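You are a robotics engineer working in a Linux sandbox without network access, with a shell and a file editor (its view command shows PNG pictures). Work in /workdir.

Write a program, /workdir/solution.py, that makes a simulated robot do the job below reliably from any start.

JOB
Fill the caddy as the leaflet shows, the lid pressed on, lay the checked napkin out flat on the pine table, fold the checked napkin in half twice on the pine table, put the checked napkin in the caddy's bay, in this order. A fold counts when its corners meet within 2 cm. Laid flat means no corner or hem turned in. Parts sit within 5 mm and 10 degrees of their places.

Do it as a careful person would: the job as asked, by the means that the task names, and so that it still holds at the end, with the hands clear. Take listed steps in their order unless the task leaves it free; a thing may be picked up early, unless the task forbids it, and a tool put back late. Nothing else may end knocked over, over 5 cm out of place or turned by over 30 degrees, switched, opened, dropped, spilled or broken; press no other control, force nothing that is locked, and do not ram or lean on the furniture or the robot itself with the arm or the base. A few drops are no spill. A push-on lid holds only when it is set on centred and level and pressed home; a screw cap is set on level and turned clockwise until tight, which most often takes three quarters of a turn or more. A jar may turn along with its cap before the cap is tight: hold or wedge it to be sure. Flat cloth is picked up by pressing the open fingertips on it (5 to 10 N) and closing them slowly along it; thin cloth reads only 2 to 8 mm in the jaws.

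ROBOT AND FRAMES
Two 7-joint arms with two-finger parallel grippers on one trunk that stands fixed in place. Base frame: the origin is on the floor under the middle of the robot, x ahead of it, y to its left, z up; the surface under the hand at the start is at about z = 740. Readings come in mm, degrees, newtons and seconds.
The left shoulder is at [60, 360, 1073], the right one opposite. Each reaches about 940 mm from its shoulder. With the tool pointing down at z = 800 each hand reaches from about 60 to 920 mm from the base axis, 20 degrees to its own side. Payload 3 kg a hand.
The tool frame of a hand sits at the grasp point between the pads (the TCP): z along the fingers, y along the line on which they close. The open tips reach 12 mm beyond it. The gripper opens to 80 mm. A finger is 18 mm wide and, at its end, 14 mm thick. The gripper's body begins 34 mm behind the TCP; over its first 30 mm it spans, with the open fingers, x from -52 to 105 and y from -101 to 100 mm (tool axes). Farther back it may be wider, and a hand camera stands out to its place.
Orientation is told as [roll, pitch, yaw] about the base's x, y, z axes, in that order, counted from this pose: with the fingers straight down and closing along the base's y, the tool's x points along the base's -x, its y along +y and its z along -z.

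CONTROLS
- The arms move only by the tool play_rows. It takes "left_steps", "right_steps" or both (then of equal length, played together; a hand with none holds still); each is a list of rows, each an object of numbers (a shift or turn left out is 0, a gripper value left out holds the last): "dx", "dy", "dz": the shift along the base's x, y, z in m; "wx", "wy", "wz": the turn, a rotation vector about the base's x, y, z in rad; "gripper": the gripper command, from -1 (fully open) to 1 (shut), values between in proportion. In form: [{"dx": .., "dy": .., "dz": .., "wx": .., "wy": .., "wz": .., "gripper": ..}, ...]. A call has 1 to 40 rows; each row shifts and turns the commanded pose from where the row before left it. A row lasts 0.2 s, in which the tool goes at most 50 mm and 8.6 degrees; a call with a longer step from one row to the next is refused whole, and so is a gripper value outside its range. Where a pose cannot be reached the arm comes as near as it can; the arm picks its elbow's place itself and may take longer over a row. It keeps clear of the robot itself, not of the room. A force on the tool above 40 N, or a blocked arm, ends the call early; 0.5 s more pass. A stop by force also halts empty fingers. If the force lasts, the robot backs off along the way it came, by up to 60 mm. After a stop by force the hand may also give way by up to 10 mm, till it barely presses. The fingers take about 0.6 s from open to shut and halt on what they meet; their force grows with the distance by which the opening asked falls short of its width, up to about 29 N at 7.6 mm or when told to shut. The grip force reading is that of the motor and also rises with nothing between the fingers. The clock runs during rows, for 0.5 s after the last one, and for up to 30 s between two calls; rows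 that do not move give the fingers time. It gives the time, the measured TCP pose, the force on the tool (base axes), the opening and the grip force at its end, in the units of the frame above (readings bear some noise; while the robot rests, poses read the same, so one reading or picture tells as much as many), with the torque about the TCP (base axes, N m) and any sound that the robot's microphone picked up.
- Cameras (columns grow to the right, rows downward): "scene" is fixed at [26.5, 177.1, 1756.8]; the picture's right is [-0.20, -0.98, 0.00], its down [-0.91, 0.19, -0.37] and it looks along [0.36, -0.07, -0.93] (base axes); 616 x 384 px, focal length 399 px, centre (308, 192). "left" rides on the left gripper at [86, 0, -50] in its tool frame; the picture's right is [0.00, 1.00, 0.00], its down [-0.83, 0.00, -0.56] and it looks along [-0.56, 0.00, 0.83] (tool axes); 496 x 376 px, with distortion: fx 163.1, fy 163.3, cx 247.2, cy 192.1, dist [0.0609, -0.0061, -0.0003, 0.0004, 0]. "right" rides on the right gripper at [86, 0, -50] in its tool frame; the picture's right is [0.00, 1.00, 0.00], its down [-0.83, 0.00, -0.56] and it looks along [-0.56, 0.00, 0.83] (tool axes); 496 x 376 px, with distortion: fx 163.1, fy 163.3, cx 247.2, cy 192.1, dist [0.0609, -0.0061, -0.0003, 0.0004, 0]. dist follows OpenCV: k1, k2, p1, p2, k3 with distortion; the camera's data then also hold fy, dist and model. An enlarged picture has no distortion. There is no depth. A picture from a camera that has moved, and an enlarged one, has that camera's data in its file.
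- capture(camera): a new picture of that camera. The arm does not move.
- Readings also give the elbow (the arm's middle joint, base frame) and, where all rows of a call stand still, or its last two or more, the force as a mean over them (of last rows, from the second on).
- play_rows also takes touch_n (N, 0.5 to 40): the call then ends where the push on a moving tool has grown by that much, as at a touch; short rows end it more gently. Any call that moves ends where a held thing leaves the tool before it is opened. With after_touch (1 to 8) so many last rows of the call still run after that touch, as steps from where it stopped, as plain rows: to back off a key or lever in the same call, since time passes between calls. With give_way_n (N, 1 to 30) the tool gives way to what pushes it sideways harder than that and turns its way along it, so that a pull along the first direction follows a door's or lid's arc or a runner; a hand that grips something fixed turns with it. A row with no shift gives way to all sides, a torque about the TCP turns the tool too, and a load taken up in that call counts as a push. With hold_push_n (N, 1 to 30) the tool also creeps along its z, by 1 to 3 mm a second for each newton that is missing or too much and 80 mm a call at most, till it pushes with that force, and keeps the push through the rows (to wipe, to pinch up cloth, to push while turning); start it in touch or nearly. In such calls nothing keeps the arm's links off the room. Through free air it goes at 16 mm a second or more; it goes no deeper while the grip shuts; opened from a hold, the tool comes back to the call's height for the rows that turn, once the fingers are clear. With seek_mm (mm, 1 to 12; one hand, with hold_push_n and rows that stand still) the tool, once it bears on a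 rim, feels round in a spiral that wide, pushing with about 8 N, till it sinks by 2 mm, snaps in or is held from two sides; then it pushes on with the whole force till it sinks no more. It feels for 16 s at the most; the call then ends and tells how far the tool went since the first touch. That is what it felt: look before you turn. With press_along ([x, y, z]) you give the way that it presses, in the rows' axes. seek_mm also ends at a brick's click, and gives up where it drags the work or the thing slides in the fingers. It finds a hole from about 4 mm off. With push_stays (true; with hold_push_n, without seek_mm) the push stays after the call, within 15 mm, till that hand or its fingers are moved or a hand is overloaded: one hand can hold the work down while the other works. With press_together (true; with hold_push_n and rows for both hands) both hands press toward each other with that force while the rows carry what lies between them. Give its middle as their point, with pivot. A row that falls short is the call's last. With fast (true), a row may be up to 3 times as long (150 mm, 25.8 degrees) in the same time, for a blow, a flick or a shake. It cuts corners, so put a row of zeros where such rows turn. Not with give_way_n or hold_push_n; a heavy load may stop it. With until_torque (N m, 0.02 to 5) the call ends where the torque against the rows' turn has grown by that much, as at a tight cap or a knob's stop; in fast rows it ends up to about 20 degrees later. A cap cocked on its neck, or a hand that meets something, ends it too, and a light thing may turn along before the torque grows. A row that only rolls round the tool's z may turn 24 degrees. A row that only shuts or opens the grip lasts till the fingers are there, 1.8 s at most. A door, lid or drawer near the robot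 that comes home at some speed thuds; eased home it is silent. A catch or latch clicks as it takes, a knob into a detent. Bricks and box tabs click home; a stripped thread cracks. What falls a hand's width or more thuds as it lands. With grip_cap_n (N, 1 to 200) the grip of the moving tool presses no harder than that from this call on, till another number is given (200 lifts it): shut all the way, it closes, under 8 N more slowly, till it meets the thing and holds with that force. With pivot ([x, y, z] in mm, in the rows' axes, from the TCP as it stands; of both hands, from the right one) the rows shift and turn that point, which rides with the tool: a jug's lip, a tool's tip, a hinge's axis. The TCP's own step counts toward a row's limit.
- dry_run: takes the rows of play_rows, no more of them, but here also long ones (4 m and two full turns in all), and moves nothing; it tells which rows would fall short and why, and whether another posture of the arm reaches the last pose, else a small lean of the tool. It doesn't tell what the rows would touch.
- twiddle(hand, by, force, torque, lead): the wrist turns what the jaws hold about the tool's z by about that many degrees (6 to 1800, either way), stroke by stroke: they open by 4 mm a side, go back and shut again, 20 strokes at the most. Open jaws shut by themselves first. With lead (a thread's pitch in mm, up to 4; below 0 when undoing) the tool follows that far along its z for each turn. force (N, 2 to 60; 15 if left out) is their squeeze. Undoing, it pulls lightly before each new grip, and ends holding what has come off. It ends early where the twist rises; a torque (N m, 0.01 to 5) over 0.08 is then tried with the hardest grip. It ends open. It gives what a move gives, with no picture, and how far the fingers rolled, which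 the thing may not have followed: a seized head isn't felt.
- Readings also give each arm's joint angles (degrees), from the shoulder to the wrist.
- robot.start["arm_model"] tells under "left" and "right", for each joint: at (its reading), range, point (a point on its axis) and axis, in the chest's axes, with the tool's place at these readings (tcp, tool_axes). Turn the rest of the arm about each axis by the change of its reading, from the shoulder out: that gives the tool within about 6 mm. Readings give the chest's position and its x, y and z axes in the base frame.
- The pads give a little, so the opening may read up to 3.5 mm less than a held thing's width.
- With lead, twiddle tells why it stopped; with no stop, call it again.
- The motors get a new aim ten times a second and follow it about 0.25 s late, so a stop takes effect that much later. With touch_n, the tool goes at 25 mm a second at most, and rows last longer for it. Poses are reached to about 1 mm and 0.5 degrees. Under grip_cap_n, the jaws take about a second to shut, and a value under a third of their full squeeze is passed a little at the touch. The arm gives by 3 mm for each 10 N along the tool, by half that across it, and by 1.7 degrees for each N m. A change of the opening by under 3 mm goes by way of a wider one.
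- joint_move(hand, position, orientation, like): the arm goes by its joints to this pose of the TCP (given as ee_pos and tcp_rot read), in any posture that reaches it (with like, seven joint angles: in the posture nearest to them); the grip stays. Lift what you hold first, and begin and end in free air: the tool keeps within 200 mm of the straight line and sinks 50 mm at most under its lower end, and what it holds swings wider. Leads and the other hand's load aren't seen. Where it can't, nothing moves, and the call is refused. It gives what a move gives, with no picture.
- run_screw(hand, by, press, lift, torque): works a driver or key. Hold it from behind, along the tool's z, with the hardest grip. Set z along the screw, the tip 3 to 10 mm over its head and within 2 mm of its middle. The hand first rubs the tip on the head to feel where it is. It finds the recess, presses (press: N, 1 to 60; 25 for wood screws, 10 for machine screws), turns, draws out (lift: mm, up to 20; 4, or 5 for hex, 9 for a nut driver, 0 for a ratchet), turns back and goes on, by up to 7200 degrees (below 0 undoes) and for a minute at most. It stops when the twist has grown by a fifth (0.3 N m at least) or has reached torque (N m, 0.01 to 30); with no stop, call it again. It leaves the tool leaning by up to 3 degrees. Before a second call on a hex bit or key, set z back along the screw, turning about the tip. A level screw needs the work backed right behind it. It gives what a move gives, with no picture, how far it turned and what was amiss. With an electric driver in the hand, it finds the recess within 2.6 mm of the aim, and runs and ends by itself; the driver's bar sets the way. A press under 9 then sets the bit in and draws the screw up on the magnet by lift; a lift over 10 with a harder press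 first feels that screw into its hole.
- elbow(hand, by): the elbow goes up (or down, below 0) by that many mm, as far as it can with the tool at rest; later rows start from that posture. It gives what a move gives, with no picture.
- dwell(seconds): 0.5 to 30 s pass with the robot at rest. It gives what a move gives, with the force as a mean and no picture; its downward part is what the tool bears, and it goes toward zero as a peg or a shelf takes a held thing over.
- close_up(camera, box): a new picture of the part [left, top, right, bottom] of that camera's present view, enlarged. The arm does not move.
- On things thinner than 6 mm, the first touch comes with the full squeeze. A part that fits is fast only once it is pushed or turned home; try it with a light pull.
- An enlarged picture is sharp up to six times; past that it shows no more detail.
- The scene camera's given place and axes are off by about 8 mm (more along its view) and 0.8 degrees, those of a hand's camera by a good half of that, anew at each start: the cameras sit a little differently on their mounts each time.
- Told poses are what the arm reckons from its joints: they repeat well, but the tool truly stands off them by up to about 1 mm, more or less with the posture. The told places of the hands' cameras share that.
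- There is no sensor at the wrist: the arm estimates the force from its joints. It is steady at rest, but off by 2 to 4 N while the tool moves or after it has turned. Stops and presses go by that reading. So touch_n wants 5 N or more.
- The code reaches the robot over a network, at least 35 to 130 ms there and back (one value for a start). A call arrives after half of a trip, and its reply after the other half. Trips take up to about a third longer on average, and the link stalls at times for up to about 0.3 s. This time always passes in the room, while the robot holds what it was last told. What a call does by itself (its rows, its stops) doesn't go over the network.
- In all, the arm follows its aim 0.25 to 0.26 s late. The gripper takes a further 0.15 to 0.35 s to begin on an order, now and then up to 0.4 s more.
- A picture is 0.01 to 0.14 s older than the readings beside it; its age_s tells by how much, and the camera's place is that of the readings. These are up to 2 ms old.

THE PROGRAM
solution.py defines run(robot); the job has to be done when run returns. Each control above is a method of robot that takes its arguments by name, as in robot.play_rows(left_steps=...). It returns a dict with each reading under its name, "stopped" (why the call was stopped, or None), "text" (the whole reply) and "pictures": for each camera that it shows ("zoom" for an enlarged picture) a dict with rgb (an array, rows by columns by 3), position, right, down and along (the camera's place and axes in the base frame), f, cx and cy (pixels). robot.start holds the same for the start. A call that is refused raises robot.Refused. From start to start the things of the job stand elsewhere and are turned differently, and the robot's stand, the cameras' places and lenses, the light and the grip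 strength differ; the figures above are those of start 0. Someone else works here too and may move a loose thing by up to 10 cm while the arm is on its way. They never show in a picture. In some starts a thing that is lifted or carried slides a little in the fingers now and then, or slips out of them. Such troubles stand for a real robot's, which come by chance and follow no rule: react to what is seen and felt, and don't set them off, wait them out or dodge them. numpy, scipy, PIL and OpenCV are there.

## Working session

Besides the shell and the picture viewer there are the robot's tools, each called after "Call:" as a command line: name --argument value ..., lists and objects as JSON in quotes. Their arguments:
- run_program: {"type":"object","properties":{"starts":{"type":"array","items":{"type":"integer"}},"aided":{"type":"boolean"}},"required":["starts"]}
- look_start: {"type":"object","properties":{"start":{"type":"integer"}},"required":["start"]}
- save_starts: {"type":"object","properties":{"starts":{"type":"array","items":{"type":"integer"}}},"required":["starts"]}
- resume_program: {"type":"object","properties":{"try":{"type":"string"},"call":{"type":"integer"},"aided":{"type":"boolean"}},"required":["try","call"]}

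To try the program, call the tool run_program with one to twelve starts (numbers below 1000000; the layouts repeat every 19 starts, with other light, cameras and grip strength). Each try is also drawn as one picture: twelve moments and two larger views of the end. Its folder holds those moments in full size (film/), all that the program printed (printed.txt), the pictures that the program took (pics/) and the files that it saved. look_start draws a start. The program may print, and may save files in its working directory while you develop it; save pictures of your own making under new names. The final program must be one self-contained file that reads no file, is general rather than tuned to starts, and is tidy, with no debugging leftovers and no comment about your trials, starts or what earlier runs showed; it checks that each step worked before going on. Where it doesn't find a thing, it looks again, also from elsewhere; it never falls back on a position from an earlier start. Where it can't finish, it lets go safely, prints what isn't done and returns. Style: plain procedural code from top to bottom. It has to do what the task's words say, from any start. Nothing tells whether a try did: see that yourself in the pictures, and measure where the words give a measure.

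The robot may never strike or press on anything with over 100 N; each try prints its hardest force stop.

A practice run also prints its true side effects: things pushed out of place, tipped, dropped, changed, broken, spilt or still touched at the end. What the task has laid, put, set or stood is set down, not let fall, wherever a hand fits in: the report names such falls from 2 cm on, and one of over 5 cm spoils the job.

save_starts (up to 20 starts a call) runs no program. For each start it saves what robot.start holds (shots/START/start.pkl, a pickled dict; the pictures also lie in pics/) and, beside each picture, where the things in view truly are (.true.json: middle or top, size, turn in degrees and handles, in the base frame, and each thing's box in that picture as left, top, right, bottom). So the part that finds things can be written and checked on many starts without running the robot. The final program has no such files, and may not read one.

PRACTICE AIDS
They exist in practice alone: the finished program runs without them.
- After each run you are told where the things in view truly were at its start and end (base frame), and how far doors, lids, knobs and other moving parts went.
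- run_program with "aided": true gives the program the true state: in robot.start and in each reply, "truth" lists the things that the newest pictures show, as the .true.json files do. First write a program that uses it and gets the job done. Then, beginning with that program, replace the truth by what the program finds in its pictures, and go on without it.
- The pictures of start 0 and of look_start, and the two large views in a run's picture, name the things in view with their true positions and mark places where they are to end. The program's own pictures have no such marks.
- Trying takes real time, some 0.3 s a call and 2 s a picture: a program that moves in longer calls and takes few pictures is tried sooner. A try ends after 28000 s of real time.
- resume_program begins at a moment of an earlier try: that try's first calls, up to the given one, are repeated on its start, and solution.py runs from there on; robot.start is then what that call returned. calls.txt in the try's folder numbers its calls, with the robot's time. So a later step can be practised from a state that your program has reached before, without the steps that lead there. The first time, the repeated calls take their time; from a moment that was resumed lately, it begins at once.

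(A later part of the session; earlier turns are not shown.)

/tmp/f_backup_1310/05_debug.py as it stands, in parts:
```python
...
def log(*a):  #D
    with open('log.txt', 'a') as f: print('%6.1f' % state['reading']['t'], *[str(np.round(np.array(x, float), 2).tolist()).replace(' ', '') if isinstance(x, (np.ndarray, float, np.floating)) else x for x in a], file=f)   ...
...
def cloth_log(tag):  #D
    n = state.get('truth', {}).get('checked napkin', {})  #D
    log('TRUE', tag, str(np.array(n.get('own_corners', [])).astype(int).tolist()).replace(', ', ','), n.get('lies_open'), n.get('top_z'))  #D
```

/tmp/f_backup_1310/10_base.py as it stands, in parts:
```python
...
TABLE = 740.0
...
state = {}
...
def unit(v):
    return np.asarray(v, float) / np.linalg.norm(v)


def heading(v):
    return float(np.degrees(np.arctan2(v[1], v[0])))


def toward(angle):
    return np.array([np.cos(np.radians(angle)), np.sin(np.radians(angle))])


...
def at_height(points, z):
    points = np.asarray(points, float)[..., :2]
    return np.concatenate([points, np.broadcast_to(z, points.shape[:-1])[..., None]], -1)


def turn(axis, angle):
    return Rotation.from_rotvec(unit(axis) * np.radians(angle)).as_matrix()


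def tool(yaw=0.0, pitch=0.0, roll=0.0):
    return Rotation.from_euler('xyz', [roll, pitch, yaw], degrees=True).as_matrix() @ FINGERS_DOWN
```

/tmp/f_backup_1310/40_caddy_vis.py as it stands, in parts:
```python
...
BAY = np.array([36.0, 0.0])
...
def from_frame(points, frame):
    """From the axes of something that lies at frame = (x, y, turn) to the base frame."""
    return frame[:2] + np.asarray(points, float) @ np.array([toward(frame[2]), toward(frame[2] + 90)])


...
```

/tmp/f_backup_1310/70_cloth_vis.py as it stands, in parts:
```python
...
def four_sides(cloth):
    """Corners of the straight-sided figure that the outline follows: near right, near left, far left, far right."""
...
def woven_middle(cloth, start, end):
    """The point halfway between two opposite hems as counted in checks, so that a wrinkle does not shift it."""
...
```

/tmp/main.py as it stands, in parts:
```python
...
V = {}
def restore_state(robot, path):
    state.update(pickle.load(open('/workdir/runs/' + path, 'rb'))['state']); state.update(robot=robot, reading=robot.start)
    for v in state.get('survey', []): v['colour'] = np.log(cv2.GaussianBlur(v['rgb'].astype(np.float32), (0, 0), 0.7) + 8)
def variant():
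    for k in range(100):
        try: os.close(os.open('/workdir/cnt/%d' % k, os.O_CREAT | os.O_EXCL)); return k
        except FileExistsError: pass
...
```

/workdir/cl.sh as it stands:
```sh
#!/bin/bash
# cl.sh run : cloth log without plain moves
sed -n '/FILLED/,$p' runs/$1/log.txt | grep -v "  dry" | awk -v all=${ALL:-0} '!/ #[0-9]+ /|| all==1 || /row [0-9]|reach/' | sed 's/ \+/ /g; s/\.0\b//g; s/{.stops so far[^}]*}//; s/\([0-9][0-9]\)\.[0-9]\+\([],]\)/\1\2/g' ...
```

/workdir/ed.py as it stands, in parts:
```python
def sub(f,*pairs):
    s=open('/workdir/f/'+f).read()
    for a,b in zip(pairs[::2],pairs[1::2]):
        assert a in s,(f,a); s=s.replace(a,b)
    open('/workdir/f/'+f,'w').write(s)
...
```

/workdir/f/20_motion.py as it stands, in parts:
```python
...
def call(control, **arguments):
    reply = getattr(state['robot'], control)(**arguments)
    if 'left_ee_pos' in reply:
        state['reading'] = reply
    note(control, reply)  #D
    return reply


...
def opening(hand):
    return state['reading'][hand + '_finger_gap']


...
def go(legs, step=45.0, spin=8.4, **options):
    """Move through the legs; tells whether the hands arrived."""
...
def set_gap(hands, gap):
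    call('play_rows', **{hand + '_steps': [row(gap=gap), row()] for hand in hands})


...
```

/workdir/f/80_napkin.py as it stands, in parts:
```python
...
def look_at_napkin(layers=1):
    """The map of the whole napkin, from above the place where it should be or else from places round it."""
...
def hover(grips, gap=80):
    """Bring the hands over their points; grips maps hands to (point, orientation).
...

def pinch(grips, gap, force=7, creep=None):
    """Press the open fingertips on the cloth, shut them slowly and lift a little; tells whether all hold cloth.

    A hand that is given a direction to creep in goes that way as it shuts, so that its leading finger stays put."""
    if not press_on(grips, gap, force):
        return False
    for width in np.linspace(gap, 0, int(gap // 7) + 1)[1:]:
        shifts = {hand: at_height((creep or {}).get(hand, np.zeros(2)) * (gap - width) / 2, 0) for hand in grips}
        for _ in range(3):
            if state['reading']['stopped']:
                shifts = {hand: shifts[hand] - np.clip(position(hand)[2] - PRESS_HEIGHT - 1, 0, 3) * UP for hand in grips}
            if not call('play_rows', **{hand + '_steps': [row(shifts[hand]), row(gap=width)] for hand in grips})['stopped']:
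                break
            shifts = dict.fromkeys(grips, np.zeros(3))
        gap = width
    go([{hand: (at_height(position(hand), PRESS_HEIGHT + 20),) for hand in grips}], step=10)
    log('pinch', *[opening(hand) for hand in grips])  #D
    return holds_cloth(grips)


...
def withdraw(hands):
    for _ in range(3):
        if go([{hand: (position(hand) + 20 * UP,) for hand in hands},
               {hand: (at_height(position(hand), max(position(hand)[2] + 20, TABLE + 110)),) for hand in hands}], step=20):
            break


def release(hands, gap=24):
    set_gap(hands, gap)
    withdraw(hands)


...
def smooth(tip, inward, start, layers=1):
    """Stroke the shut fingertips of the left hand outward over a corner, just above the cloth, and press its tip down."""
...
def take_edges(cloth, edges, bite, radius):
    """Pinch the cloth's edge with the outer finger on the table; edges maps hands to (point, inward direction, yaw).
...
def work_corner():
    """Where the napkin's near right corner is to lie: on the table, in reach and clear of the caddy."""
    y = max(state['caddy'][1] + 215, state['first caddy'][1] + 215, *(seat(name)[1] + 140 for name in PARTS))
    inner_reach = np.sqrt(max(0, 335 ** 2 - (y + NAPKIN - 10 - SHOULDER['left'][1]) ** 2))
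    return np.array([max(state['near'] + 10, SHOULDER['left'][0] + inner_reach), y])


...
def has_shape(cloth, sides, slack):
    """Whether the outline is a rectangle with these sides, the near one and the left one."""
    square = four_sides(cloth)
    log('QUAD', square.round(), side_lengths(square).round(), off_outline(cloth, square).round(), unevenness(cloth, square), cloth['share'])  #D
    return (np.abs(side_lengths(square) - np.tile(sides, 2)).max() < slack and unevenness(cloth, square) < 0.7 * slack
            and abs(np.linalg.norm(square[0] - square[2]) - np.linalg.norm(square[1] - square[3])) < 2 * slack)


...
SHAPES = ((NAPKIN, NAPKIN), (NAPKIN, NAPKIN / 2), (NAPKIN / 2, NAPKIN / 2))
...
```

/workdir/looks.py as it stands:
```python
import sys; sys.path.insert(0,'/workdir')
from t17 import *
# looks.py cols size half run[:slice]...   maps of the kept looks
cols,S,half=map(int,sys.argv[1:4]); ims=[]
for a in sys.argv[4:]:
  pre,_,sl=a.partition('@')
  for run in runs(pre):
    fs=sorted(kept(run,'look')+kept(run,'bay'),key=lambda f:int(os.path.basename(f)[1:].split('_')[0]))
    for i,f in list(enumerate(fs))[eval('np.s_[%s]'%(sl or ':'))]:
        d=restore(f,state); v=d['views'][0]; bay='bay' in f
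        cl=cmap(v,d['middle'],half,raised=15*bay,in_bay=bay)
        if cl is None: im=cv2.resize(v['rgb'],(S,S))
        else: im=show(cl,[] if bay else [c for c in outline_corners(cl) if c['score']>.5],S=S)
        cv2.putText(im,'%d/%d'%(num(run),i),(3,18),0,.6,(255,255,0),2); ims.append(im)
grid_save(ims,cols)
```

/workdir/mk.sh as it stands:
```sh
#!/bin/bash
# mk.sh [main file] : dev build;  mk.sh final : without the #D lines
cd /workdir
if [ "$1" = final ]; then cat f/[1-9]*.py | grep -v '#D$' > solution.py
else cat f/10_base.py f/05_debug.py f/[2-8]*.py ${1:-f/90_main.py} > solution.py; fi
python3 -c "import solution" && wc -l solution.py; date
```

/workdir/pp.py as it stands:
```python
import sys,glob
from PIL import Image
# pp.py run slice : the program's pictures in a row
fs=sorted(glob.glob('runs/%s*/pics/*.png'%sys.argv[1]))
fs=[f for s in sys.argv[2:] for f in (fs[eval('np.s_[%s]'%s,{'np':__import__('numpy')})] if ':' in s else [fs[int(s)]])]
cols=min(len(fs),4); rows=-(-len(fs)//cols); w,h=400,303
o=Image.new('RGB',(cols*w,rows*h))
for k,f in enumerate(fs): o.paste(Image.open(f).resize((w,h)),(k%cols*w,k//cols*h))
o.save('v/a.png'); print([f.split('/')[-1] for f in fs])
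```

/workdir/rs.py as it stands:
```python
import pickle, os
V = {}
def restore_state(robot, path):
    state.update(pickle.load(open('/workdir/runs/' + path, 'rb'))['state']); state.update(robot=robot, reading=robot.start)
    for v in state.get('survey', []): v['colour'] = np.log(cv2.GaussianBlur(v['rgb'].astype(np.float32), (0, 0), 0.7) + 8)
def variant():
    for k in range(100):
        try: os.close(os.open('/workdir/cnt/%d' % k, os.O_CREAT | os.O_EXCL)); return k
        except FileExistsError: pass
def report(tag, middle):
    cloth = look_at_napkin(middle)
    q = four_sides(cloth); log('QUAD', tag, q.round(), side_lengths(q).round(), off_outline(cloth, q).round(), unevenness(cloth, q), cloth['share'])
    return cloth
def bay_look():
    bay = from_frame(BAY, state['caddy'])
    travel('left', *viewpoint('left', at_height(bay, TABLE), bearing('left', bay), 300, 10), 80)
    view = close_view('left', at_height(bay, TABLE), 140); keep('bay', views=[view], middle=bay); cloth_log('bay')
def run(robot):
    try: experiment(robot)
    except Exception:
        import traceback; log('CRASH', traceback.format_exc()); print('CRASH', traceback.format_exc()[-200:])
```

View /workdir/v/a.png

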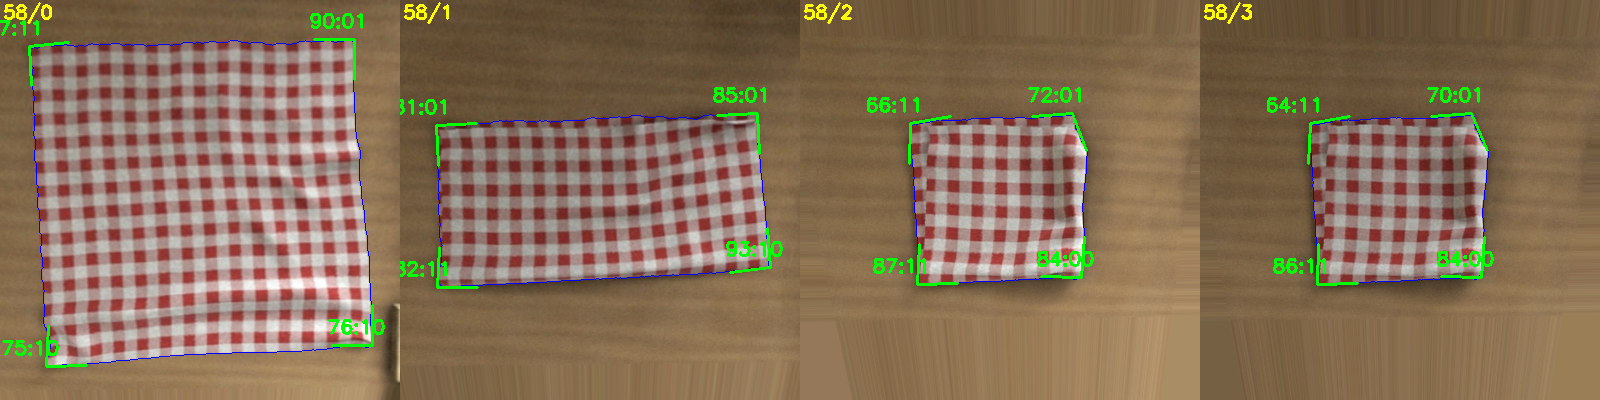

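```bash
cd /workdir && grep -n "146\.\|144\.\|14[5-9]" runs/036_start58/calls.txt | head; ls runs/036_start58/*.pkl
python3 - <<'E'
from ed import *
sub('80_napkin.py', "def pinch(grips, gap, force=7, creep=None):", "def pinch(grips, gap, force=7, creep=None, shut=0):",
 "for width in np.linspace(gap, 0, int(gap // 7) + 1)[1:]:", "for width in np.linspace(gap, shut, int(gap // 7) + 1)[1:]:")
E
cat > x8.py <<'E'
def peek(tag):
    call('close_up', camera='left', box=[60, 60, 436, 345]); cloth_log(tag); log(opening('left'), state['reading']['left_finger_force'])
def experiment(robot):
    restore_state(robot, '036_start58/k13_look.pkl')
    V.update([dict(gap=80, shut=0, force=11), dict(gap=80, shut=3, force=11), dict(gap=56, shut=2, force=9)][variant()])
    log('FILLED', V)
    cloth = look_at_napkin(2)
    square = four_sides(cloth)
    for tip in square[2:]:
        smooth(tip + 0 * unit(square[2:].mean(0) - tip), 180 + np.sign(tip[1] - square[:, 1].mean()) * 25, 50, 2)
    cloth = look_at_napkin(2)
    square = four_sides(cloth)
    start, end = square[[0, 3]].mean(0), square[1:3].mean(0)
    middle, place = woven_middle(cloth, start, end), np.array([from_frame(BAY, state['caddy'])[0], work_corner()[1] + 125])
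    grips = {'left': (middle, tool(heading(end - start) - 90))}
    def leg(aside, height, tilt):
        return {'left': (at_height(place + (0, aside), TABLE + height), tool(0, 0, tilt))}
    top = 200 - V['gap'] / 2
    hover(grips); pinch(grips, V['gap'], V['force'], shut=V['shut']); peek('pinched')
    go([{'left': (at_height(middle, TABLE + top),)}, leg(130, top, 15)], step=20); peek('hanging')
    go([leg(165 - top, 75, 20)], step=20); peek('landed')
    set_gap(grips, 30); peek('opened')
    go([leg(-105, 30, 10)], step=15)
    state['napkin'] = place
    release(grips, 30)
    cloth = look_at_napkin(4); has_shape(cloth, SHAPES[2], 17)
E
rm -f cnt/*; cat rs.py x8.py > /tmp/main.py; ./mk.sh /tmp/main.py
```

```text
85:85 144.5 s play_rows
86:86 146.2 s elbow
87:87 146.3 s close_up
88:88 146.7 s close_up
89:89 149.5 s play_rows
90:90 149.6 s close_up
runs/036_start58/k12_look.pkl
runs/036_start58/k13_look.pkl
runs/036_start58/k14_look.pkl
runs/036_start58/k15_look.pkl
1624 solution.py
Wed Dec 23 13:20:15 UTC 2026
```

Call:
resume_program --try "036_start58" --call 88 --aided true

```text
start 58: the program ran to its end; ended at 209 s after 43 calls; force stops 2, the hardest at 40 N; side effects: none; picture: runs/037_start58/film.png
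truly, at the start (base frame, mm): supper caddy middle [545.0, -141.0, 755.0], turned -90.0 degrees; chili shaker middle [321.0, 58.0, 772.0], turned 103.0 degrees; salt shaker middle [382.0, -105.0, 784.0], turned 91.0 degrees; pepper shaker middle [314.0, -112.0, 772.0], turned -141.0 degrees; butter pot middle [313.0, -287.0, 766.0], turned 72.0 degrees; butter pot lid middle [403.0, -339.0, 753.0], turned -16.0 degrees; checked napkin middle [534.0, 210.0, 755.0], its own corners [[571.0, 241.0, 741.0], [617.0, 161.0, 756.0], [542.0, 89.0, 741.0], [450.0, 322.0, 741.0]], 33% lying open; pine table top [695.0, 150.0, 740.0], turned 90.0 degrees; caddy's bay top [545.0, -105.0, 746.0], turned 90.0 degrees; shaker board middle [369.0, -111.0, 746.0], turned -92.0 degrees
truly, at the end (base frame, mm): supper caddy middle [545.0, -141.0, 755.0], turned -90.0 degrees; chili shaker middle [741.0, -199.0, 772.0], turned 103.0 degrees; salt shaker middle [382.0, -105.0, 784.0], turned 91.0 degrees; pepper shaker middle [314.0, -112.0, 772.0], turned -141.0 degrees; butter pot middle [313.0, -287.0, 766.0], turned 72.0 degrees; butter pot lid middle [403.0, -339.0, 753.0], turned -16.0 degrees; checked napkin middle [540.0, 233.0, 749.0], its own corners [[618.0, 318.0, 745.0], [616.0, 304.0, 741.0], [595.0, 291.0, 740.0], [614.0, 311.0, 745.0]], 25% lying open; pine table top [695.0, 150.0, 740.0], turned 90.0 degrees; caddy's bay top [545.0, -105.0, 746.0], turned 90.0 degrees; caddy leaflet middle [917.0, 128.0, 873.0], turned -91.0 degrees
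```

Call:
resume_program --try "036_start58" --call 88 --aided true

```text
start 58: the program ran to its end; ended at 207 s after 42 calls; force stops 0; side effects: none; picture: runs/038_start58/film.png
truly, at the start (base frame, mm): supper caddy middle [545.0, -141.0, 755.0], turned -90.0 degrees; chili shaker middle [321.0, 58.0, 772.0], turned 103.0 degrees; salt shaker middle [382.0, -105.0, 784.0], turned 91.0 degrees; pepper shaker middle [314.0, -112.0, 772.0], turned -141.0 degrees; butter pot middle [313.0, -287.0, 766.0], turned 72.0 degrees; butter pot lid middle [403.0, -339.0, 753.0], turned -16.0 degrees; checked napkin middle [534.0, 210.0, 755.0], its own corners [[571.0, 241.0, 741.0], [617.0, 161.0, 756.0], [542.0, 89.0, 741.0], [450.0, 322.0, 741.0]], 33% lying open; pine table top [695.0, 150.0, 740.0], turned 90.0 degrees; caddy's bay top [545.0, -105.0, 746.0], turned 90.0 degrees; shaker board middle [369.0, -111.0, 746.0], turned -92.0 degrees
truly, at the end (base frame, mm): supper caddy middle [545.0, -141.0, 755.0], turned -90.0 degrees; chili shaker middle [741.0, -199.0, 772.0], turned 103.0 degrees; salt shaker middle [382.0, -105.0, 784.0], turned 91.0 degrees; pepper shaker middle [314.0, -112.0, 772.0], turned -141.0 degrees; butter pot middle [313.0, -287.0, 766.0], turned 72.0 degrees; butter pot lid middle [403.0, -339.0, 753.0], turned -16.0 degrees; checked napkin middle [547.0, 234.0, 747.0], its own corners [[614.0, 319.0, 761.0], [606.0, 294.0, 741.0], [594.0, 288.0, 741.0], [611.0, 307.0, 757.0]], 25% lying open; pine table top [695.0, 150.0, 740.0], turned 90.0 degrees; caddy's bay top [545.0, -105.0, 746.0], turned 90.0 degrees; caddy leaflet middle [917.0, 128.0, 873.0], turned -91.0 degrees
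```

Call:
resume_program --try "036_start58" --call 88 --aided true

```text
start 58: the program ran to its end; ended at 204 s after 39 calls; force stops 0; side effects: none; picture: runs/039_start58/film.png
truly, at the start (base frame, mm): supper caddy middle [545.0, -141.0, 755.0], turned -90.0 degrees; chili shaker middle [321.0, 58.0, 772.0], turned 103.0 degrees; salt shaker middle [382.0, -105.0, 784.0], turned 91.0 degrees; pepper shaker middle [314.0, -112.0, 772.0], turned -141.0 degrees; butter pot middle [313.0, -287.0, 766.0], turned 72.0 degrees; butter pot lid middle [403.0, -339.0, 753.0], turned -16.0 degrees; checked napkin middle [534.0, 210.0, 755.0], its own corners [[571.0, 241.0, 741.0], [617.0, 161.0, 756.0], [542.0, 89.0, 741.0], [450.0, 322.0, 741.0]], 33% lying open; pine table top [695.0, 150.0, 740.0], turned 90.0 degrees; caddy's bay top [545.0, -105.0, 746.0], turned 90.0 degrees; shaker board middle [369.0, -111.0, 746.0], turned -92.0 degrees
truly, at the end (base frame, mm): supper caddy middle [545.0, -141.0, 755.0], turned -90.0 degrees; chili shaker middle [741.0, -199.0, 772.0], turned 103.0 degrees; salt shaker middle [382.0, -105.0, 784.0], turned 91.0 degrees; pepper shaker middle [314.0, -112.0, 772.0], turned -141.0 degrees; butter pot middle [313.0, -287.0, 766.0], turned 72.0 degrees; butter pot lid middle [403.0, -339.0, 753.0], turned -16.0 degrees; checked napkin middle [545.0, 235.0, 746.0], its own corners [[612.0, 318.0, 749.0], [609.0, 320.0, 741.0], [584.0, 293.0, 740.0], [615.0, 310.0, 744.0]], 25% lying open; pine table top [695.0, 150.0, 740.0], turned 90.0 degrees; caddy's bay top [545.0, -105.0, 746.0], turned 90.0 degrees; caddy leaflet middle [917.0, 128.0, 873.0], turned -91.0 degrees
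```

```bash
cd /workdir && for r in 037 038 039; do W=200 ./cl.sh ${r}_start58 | grep -v press; done; python3 looks.py 4 400 170 037@1: 038@-1: 039@-1:
```

```text
 146.7 FILLED {'gap': 80, 'shut': 0, 'force': 11}
 147.6 TRUE look [[665,406,748],[680,88,741],[667,90,756],[661,402,747]] 0.49 756
 166.6 TRUE look [[666,407,745],[680,87,741],[678,91,753],[661,403,744]] 0.49 754
 195.2 pinch 3.2
 195.2 TRUE pinched [[665,376,747],[680,127,741],[678,130,753],[663,365,745]] 0.38 782
 195.2 3.2 19.1
 198.3 TRUE hanging [[614,331,753],[611,320,761],[593,316,758],[603,334,765]] 0.09 914
 198.3 3.2 19
 200.7 TRUE landed [[620,316,745],[617,303,741],[595,290,740],[614,311,745]] 0.2 833
 200.7 3.2 19.3
 202.2 TRUE opened [[618,318,745],[616,304,741],[595,291,740],[614,311,745]] 0.25 772
 202.2 30 0.1
 208.7 TRUE look [[618,318,745],[616,304,741],[595,291,740],[614,311,745]] 0.25 772
 208.7 QUAD [[454,162],[466,313],[620,318],[618,150]] [152,155,168,165] [6,0,4,14] 13.66 0.25
 146.7 FILLED {'gap': 80, 'shut': 3, 'force': 11}
 147.7 TRUE look [[665,406,748],[680,88,741],[667,90,756],[661,402,747]] 0.49 756
 167.2 TRUE look [[666,407,746],[680,88,741],[678,91,753],[662,403,745]] 0.49 754
 193.5 #113 L[592,242,763][-0.2,-0.4,2.8] F[-4.9,-3.3,2.3] g4 j33,34,-18 row 2 (left hand): the held thing left the tool 
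 193.5 pinch 4
 193.5 TRUE pinched [[667,375,747],[682,122,741],[680,130,753],[665,363,744]] 0.4 783
 193.5 4 0.3
 196.6 TRUE hanging [[602,327,745],[601,310,744],[590,302,751],[594,326,760]] 0.08 916
 196.6 3.2 1.7
 199 TRUE landed [[614,318,761],[606,294,741],[594,288,741],[611,308,757]] 0.21 831
 199 3.2 1.4
 200.5 TRUE opened [[614,319,761],[606,294,741],[594,288,741],[611,307,757]] 0.25 770
 200.5 30.4 0
 207 TRUE look [[614,319,761],[606,294,741],[594,288,741],[611,307,757]] 0.25 769
 207 QUAD [[467,157],[463,312],[623,321],[628,150]] [155,160,172,161] [1,1,5,11] 11.43 0.25
 146.7 FILLED {'gap': 56, 'shut': 2, 'force': 9}
 147.7 TRUE look [[665,406,748],[680,88,741],[667,90,756],[661,402,747]] 0.49 756
 167.3 TRUE look [[667,407,745],[680,88,741],[679,91,753],[662,403,744]] 0.49 754
 189.2 pinch 2.8
 189.2 TRUE pinched [[668,389,746],[680,106,741],[678,117,753],[664,377,744]] 0.44 779
 189.2 2.8 2.7
 192.5 TRUE hanging [[599,322,745],[593,310,743],[580,301,757],[595,328,759]] 0.08 923
 192.5 2.8 2.8
 195.1 TRUE landed [[614,317,749],[610,319,741],[584,293,740],[616,309,743]] 0.22 826
 195.1 2.8 3.1
 196.6 TRUE opened [[612,318,749],[609,320,741],[584,293,740],[615,310,744]] 0.25 768
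 196.6 29.8 0
 203.2 TRUE look [[612,318,749],[609,320,741],[584,293,740],[615,310,744]] 0.25 768
 203.2 QUAD [[467,150],[467,317],[617,322],[632,150]] [167,150,172,165] [6,3,6,14] 13.53 0.26
```

View /workdir/v/a.png

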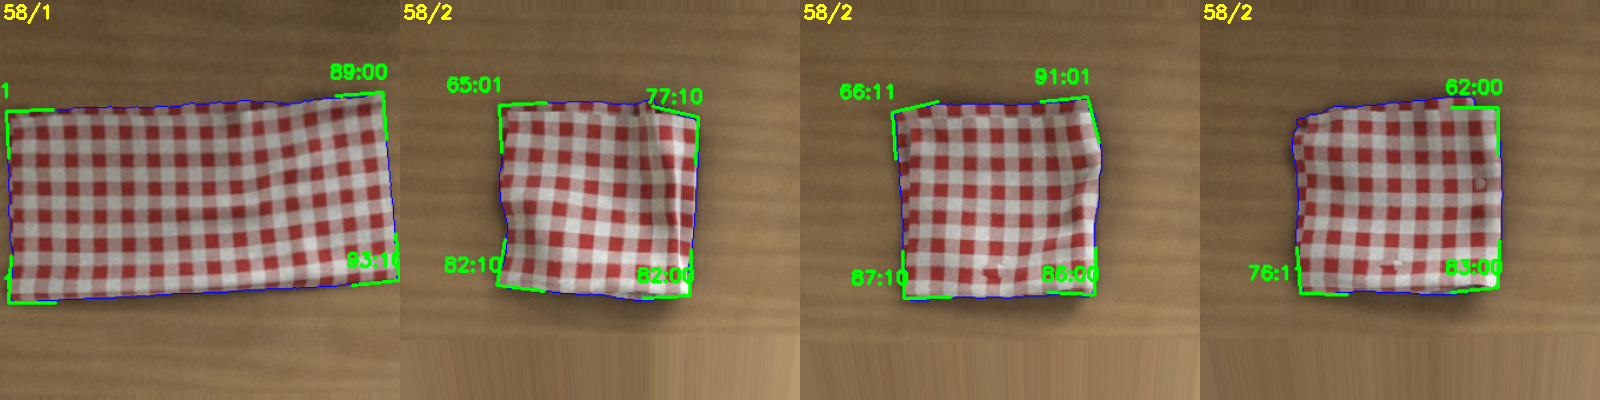

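```bash
cd /workdir && for r in 020 021 022 023 024 025 026 027; do echo == $r; W=150 ./cl.sh ${r}_start58 | grep "FILLED\|TRUE\|pinch" | tail -9; done; python3 looks.py 5 320 170 021@-2: 022@-1: 023@-1: 024@-1: 025@-1: 026@-2: 027@-1:
```

```text
== 020
 32.2 TRUE look [[571,241,741],[617,161,756],[542,89,741],[450,322,741]] 0.33 790
 57.4 pinch [1.8, 2]
 85.4 TRUE look [[666,405,749],[676,86,741],[367,72,743],[357,388,755]] 0.95 755
 108 pinch [1.6, 2]
 125.1 TRUE look [[667,405,748],[681,87,741],[672,91,756],[662,407,746]] 0.49 756
 149.4 pinch [2, 2]
 159.8 TRUE look [[673,408,749],[688,88,741],[680,91,756],[664,413,744]] 0.49 756
 182.4 pinch [2, 2]
 193.7 TRUE look [[690,406,750],[697,89,741],[687,91,756],[677,414,743]] 0.48 756
== 021
 125.5 FILLED 0 'toe': 1, 'bite2': 26, 'creep': 1, 'depth': 751
 126.5 TRUE look [[667,405,748],[681,87,741],[672,91,756],[662,407,746]] 0.49 756
 167.1 TRUE look [[639,68,749],[323,76,741],[327,85,756],[641,72,747]] 0.49 756
 194.8 pinch [1.8, 2]
 197.1 TRUE held [[640,68,749],[373,171,741],[455,96,858],[642,72,747]] 0.37 861
 212.4 TRUE look [[640,67,748],[482,190,754],[646,92,742],[643,72,746]] 0.25 764
 234.9 TRUE look [[623,242,748],[506,81,753],[596,248,741],[618,245,745]] 0.25 764
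 256.7 pinch [3.6]
 266.6 TRUE bay [[618,-24,750],[511,-193,753],[590,-25,750],[615,-23,750]] 0.25 767
== 022
 125.5 FILLED 0 'toe': 2, 'bite2': 26, 'creep': 1, 'depth': 750
 126.5 TRUE look [[667,405,748],[681,87,741],[672,91,756],[662,407,746]] 0.49 756
 167.7 TRUE look [[641,74,748],[323,77,741],[327,86,756],[643,78,747]] 0.5 756
 201.8 pinch [0, 1.6]
 213.1 TRUE look [[641,74,748],[341,70,741],[344,74,754],[643,78,746]] 0.48 762
== 023
 125.5 FILLED 1 'toe': 4, 'bite2': 26, 'creep': 1, 'depth': 750
 126.5 TRUE look [[667,405,748],[681,87,741],[672,91,756],[662,407,746]] 0.49 756
 168 TRUE look [[640,71,748],[320,79,741],[323,88,756],[642,75,746]] 0.49 756
 196.8 pinch [2.4, 1.4]
 199.1 TRUE held [[638,72,747],[403,186,741],[453,81,855],[638,74,747]] 0.34 870
 212.8 TRUE look [[639,71,745],[504,189,755],[649,79,741],[639,73,745]] 0.26 770
== 024
 125.5 FILLED 2 'toe': 2, 'bite2': 40, 'creep': 1, 'depth': 750
 126.5 TRUE look [[667,405,748],[681,87,741],[672,91,756],[662,407,746]] 0.49 756
 167.9 TRUE look [[638,72,748],[321,78,741],[325,87,756],[640,76,746]] 0.5 756
 196.2 pinch [2.4, 2.8]
 198.4 TRUE held [[635,69,748],[457,73,835],[454,94,862],[637,73,746]] 0.32 865
 215.7 TRUE look [[636,68,746],[617,68,758],[646,87,742],[639,72,745]] 0.25 761
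== 025
 125.5 FILLED 3 'toe': 4, 'bite2': 36, 'creep': 0.5, 'depth': 749.5
 126.5 TRUE look [[667,405,748],[681,87,741],[672,91,756],[662,407,746]] 0.49 756
 168.2 TRUE look [[638,72,748],[319,80,741],[323,89,755],[640,76,746]] 0.5 755
 200.2 pinch [2.4, 2.8]
 202.4 TRUE held [[626,64,747],[456,74,838],[453,96,862],[624,65,747]] 0.32 867
 215.7 TRUE look [[626,64,747],[624,71,759],[651,90,741],[625,64,748]] 0.26 760
== 026
 125.5 FILLED 0 80 750
 126.5 TRUE look [[667,405,748],[681,87,741],[672,91,756],[662,407,746]] 0.49 756
 153.6 pinch [6.4]
 155 TRUE held [[670,331,747],[680,159,741],[669,162,755],[668,323,746]] 0.28 844
 156.8 TRUE held [[644,287,761],[653,281,759],[655,262,767],[647,292,775]] 0.07 929
 165.6 TRUE look [[666,264,758],[668,261,750],[671,249,740],[667,258,759]] 0.25 759
== 027
 112.7 TRUE look [[667,406,748],[676,86,741],[367,72,743],[350,392,747]] 0.96 751
 149.4 pinch [2, 2]
 150.9 TRUE held [[598,397,748],[598,79,741],[443,72,742],[414,389,748]] 0.53 848
 152.8 TRUE held [[559,382,763],[617,98,781],[601,94,770],[537,374,764]] 0.09 930
 167.6 TRUE look [[562,393,747],[564,74,744],[571,77,745],[535,348,741]] 0.47 767
 195.4 pinch [4.4]
 196.8 TRUE held [[554,330,756],[569,153,743],[574,157,742],[520,295,741]] 0.27 854
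 198.6 TRUE held [[546,284,763],[560,253,779],[558,258,777],[514,257,763]] 0.07 932
 207.4 TRUE look [[552,257,751],[544,227,743],[567,239,741],[514,228,741]] 0.24 772
```

View /workdir/v/a.png

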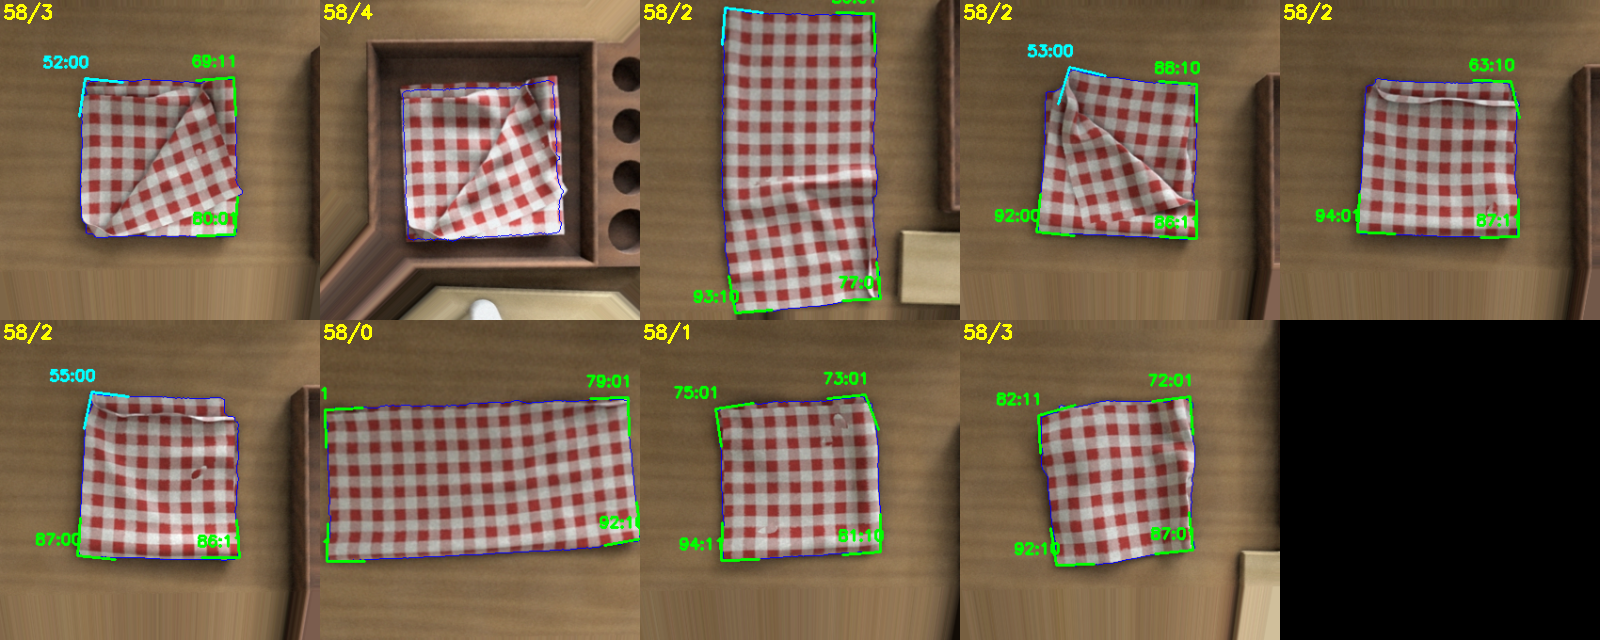

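```bash
cd /workdir && ls runs/024_start58/pics/*.png | xargs -n1 basename | tr '\n' ' '; python3 pp.py 024 -4 -3; cp v/a.png v/b.png; python3 pp.py 023 -4 -3; python3 - <<'E'
from PIL import Image
import glob
o=Image.new('RGB',(1400,1060))
for r,run in enumerate(('024','023')):
    fs=sorted(glob.glob('runs/%s*/pics/*.png'%run))[-4:-2]
    for k,f in enumerate(fs): o.paste(Image.open(f).resize((700,530)),(k*700,r*530))
o.save('v/a.png')
E
```

```text
093_zoom.png 095_zoom.png 096_zoom.png 100_zoom.png 101_zoom.png 124_zoom.png 125_zoom.png 128_zoom.png 129_zoom.png 145_zoom.png 146_zoom.png 154_zoom.png 155_zoom.png ['145_zoom.png', '146_zoom.png']
['148_zoom.png', '149_zoom.png']
```

View /workdir/v/a.png

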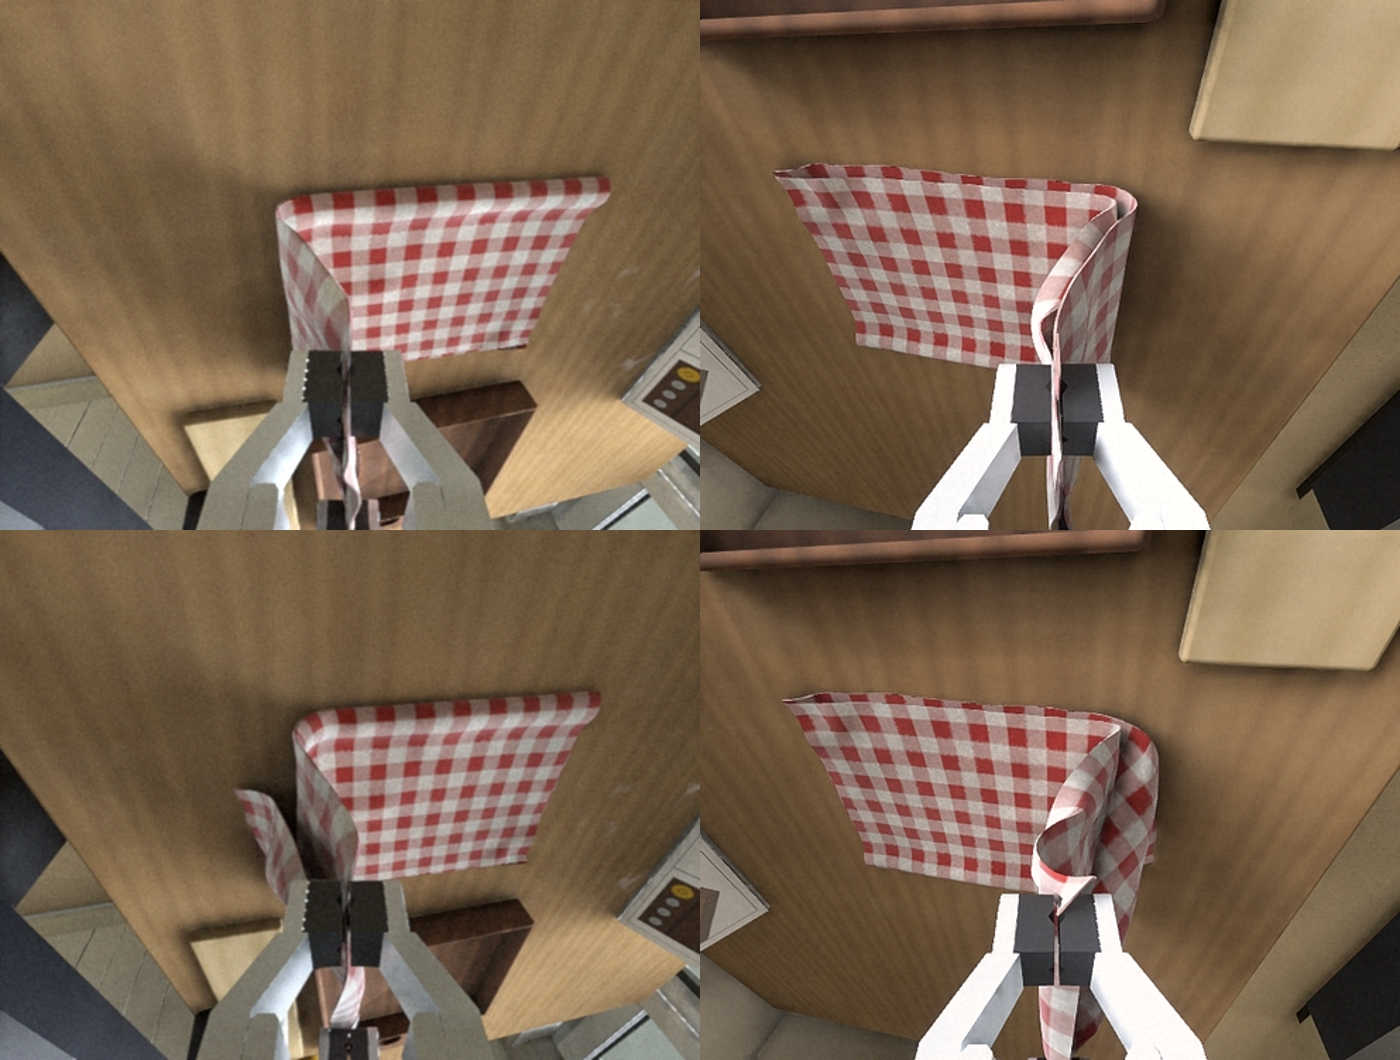

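```bash
cd /workdir && cat > x8.py <<'E'
def peek(tag):
    call('close_up', camera='left', box=[60, 60, 436, 345]); cloth_log(tag); log(opening('left'), state['reading']['left_finger_force'])
def experiment(robot):
    restore_state(robot, '036_start58/k13_look.pkl')
    V.update([dict(bite=38, lean=25, h=40, back=10, side=0), dict(bite=32, lean=25, h=40, back=10, side=20)][variant()])
    log('FILLED', V)
    cloth = look_at_napkin(2)
    square = four_sides(cloth)
    start, end = square[[0, 3]].mean(0), square[1:3].mean(0)
    along = unit(end - start); bite = V['bite']
    aside = V['side'] * toward(heading(along) - 90); start, end = start + aside, end + aside
    yaw = heading(along) - 90
    def leg(point, height, lean):
        return {'left': (at_height(point, TABLE + height), turn(at_height(toward(yaw), 0), -lean) @ tool(yaw))}
    take_edges(cloth, {'left': (start, along, yaw)}, bite, 120); peek('pinched')
    a, b = start + bite * along, end - (bite + V['back']) * along
    go([leg(a + s * (b - a), h, l * V['lean']) for s, h, l in ((0.1, 64, 0), (0.4, 122, 0.4))], step=20); peek('hanging')
    go([leg(a + s * (b - a), h, l * V['lean']) for s, h, l in ((0.65, 115, 1), (0.9, 68, 1), (1, V['h'], 1))], step=20); peek('landed')
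    set_gap(['left'], 24); peek('opened')
    go([leg(b + 25 * along, 30, 12), leg(b + 70 * along, 27, 5)], step=12); peek('swept')
    withdraw(['left'])
    state['napkin'] = end - 80 * along
    cloth = look_at_napkin(4); has_shape(cloth, SHAPES[2], 17)
E
rm -f cnt/*; cat rs.py x8.py > /tmp/main.py; ./mk.sh /tmp/main.py
```

```text
1621 solution.py
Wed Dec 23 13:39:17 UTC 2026
```

Call:
resume_program --try "036_start58" --call 88 --aided true

```text
start 58: the program ran to its end; ended at 185 s after 28 calls; force stops 0; side effects: none; picture: runs/040_start58/film.png
truly, at the start (base frame, mm): supper caddy middle [545.0, -141.0, 755.0], turned -90.0 degrees; chili shaker middle [321.0, 58.0, 772.0], turned 103.0 degrees; salt shaker middle [382.0, -105.0, 784.0], turned 91.0 degrees; pepper shaker middle [314.0, -112.0, 772.0], turned -141.0 degrees; butter pot middle [313.0, -287.0, 766.0], turned 72.0 degrees; butter pot lid middle [403.0, -339.0, 753.0], turned -16.0 degrees; checked napkin middle [534.0, 210.0, 755.0], its own corners [[571.0, 241.0, 741.0], [617.0, 161.0, 756.0], [542.0, 89.0, 741.0], [450.0, 322.0, 741.0]], 33% lying open; pine table top [695.0, 150.0, 740.0], turned 90.0 degrees; caddy's bay top [545.0, -105.0, 746.0], turned 90.0 degrees; shaker board middle [369.0, -111.0, 746.0], turned -92.0 degrees
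truly, at the end (base frame, mm): supper caddy middle [545.0, -141.0, 755.0], turned -90.0 degrees; chili shaker middle [741.0, -199.0, 772.0], turned 103.0 degrees; salt shaker middle [382.0, -105.0, 784.0], turned 91.0 degrees; pepper shaker middle [314.0, -112.0, 772.0], turned -141.0 degrees; butter pot middle [313.0, -287.0, 766.0], turned 72.0 degrees; butter pot lid middle [403.0, -339.0, 753.0], turned -16.0 degrees; checked napkin middle [589.0, 320.0, 745.0], its own corners [[665.0, 406.0, 749.0], [603.0, 317.0, 750.0], [644.0, 402.0, 749.0], [662.0, 403.0, 747.0]], 25% lying open; pine table top [695.0, 150.0, 740.0], turned 90.0 degrees; caddy's bay top [545.0, -105.0, 746.0], turned 90.0 degrees; caddy leaflet middle [917.0, 128.0, 873.0], turned -91.0 degrees
```

Call:
resume_program --try "036_start58" --call 88 --aided true

```text
start 58: the program ran to its end; ended at 180 s after 28 calls; force stops 0; side effects: none; picture: runs/041_start58/film.png
truly, at the start (base frame, mm): supper caddy middle [545.0, -141.0, 755.0], turned -90.0 degrees; chili shaker middle [321.0, 58.0, 772.0], turned 103.0 degrees; salt shaker middle [382.0, -105.0, 784.0], turned 91.0 degrees; pepper shaker middle [314.0, -112.0, 772.0], turned -141.0 degrees; butter pot middle [313.0, -287.0, 766.0], turned 72.0 degrees; butter pot lid middle [403.0, -339.0, 753.0], turned -16.0 degrees; checked napkin middle [534.0, 210.0, 755.0], its own corners [[571.0, 241.0, 741.0], [617.0, 161.0, 756.0], [542.0, 89.0, 741.0], [450.0, 322.0, 741.0]], 33% lying open; pine table top [695.0, 150.0, 740.0], turned 90.0 degrees; caddy's bay top [545.0, -105.0, 746.0], turned 90.0 degrees; shaker board middle [369.0, -111.0, 746.0], turned -92.0 degrees
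truly, at the end (base frame, mm): supper caddy middle [545.0, -141.0, 755.0], turned -90.0 degrees; chili shaker middle [741.0, -199.0, 772.0], turned 103.0 degrees; salt shaker middle [382.0, -105.0, 784.0], turned 91.0 degrees; pepper shaker middle [314.0, -112.0, 772.0], turned -141.0 degrees; butter pot middle [313.0, -287.0, 766.0], turned 72.0 degrees; butter pot lid middle [403.0, -339.0, 753.0], turned -16.0 degrees; checked napkin middle [592.0, 318.0, 746.0], its own corners [[665.0, 407.0, 748.0], [658.0, 381.0, 751.0], [642.0, 399.0, 746.0], [661.0, 403.0, 747.0]], 27% lying open; pine table top [695.0, 150.0, 740.0], turned 90.0 degrees; caddy's bay top [545.0, -105.0, 746.0], turned 90.0 degrees; caddy leaflet middle [917.0, 128.0, 873.0], turned -91.0 degrees
```

```bash
cd /workdir && for r in 040 041; do W=200 ./cl.sh ${r}_start58 | grep -v press; done; python3 - <<'E'
from PIL import Image
import glob
o=Image.new('RGB',(1600,606))
for r,run in enumerate(('040','041')):
    fs=sorted(glob.glob('runs/%s*/pics/*.png'%run)); fs=[fs[k] for k in (-6,-5,-4,-1)]
    for k,f in enumerate(fs): o.paste(Image.open(f).resize((400,303)),(k*400,r*303))
o.save('v/a.png')
E
```

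```text
 146.7 FILLED {'bite': 38, 'lean': 25, 'h': 40, 'back': 10, 'side': 0}
 147.7 TRUE look [[665,406,748],[680,88,741],[667,90,756],[661,402,747]] 0.49 756
 150.5 still left 339 [2,2.83,7]
 172.7 pinch 2.4
 172.7 TRUE pinched [[665,406,748],[642,91,742],[643,89,754],[661,403,747]] 0.45 779
 172.7 2.4 22.2
 175 TRUE hanging [[665,406,748],[620,174,835],[653,195,865],[661,403,747]] 0.33 880
 175 2.4 22.2
 177.6 TRUE landed [[665,406,748],[609,310,769],[642,397,765],[661,403,747]] 0.25 805
 177.6 2.4 22.2
 179.1 TRUE opened [[665,406,749],[607,315,743],[642,402,747],[662,403,747]] 0.25 800
 179.1 23.6 0
 181.3 TRUE swept [[665,406,749],[603,317,750],[644,402,749],[662,403,747]] 0.25 768
 181.3 23.6 0
 184.7 TRUE look [[665,406,749],[603,317,750],[644,402,749],[662,403,747]] 0.25 768
 184.7 QUAD [[514,239],[508,401],[665,407],[674,242]] [162,157,165,159] [2,1,2,4] 4.14 0.25
 146.7 FILLED {'bite': 32, 'lean': 25, 'h': 40, 'back': 10, 'side': 20}
 147.7 TRUE look [[665,406,748],[680,88,741],[667,90,756],[661,402,747]] 0.49 756
 150.3 still left 331 [2,3,5.04]
 166.4 pinch 2.4
 166.4 TRUE pinched [[665,406,748],[659,101,759],[649,110,781],[661,403,747]] 0.47 781
 166.4 2.4 20.6
 168.7 TRUE hanging [[665,406,748],[659,203,860],[642,214,872],[661,403,747]] 0.34 872
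 168.7 2.4 20.6
 171.5 TRUE landed [[665,407,748],[651,351,780],[636,365,787],[661,403,746]] 0.27 788
 171.5 2.2 20.6
 173.2 TRUE opened [[665,407,748],[656,370,768],[635,375,779],[661,403,746]] 0.27 782
 173.2 24.4 0
 175.4 TRUE swept [[665,407,748],[658,381,751],[642,399,746],[661,403,747]] 0.27 774
 175.4 24.4 0
 179.5 TRUE look [[665,407,748],[658,381,751],[642,399,746],[661,403,747]] 0.27 774
 179.5 QUAD [[518,233],[508,400],[665,407],[677,238]] [167,157,170,160] [4,1,2,3] 4.47 0.26
```

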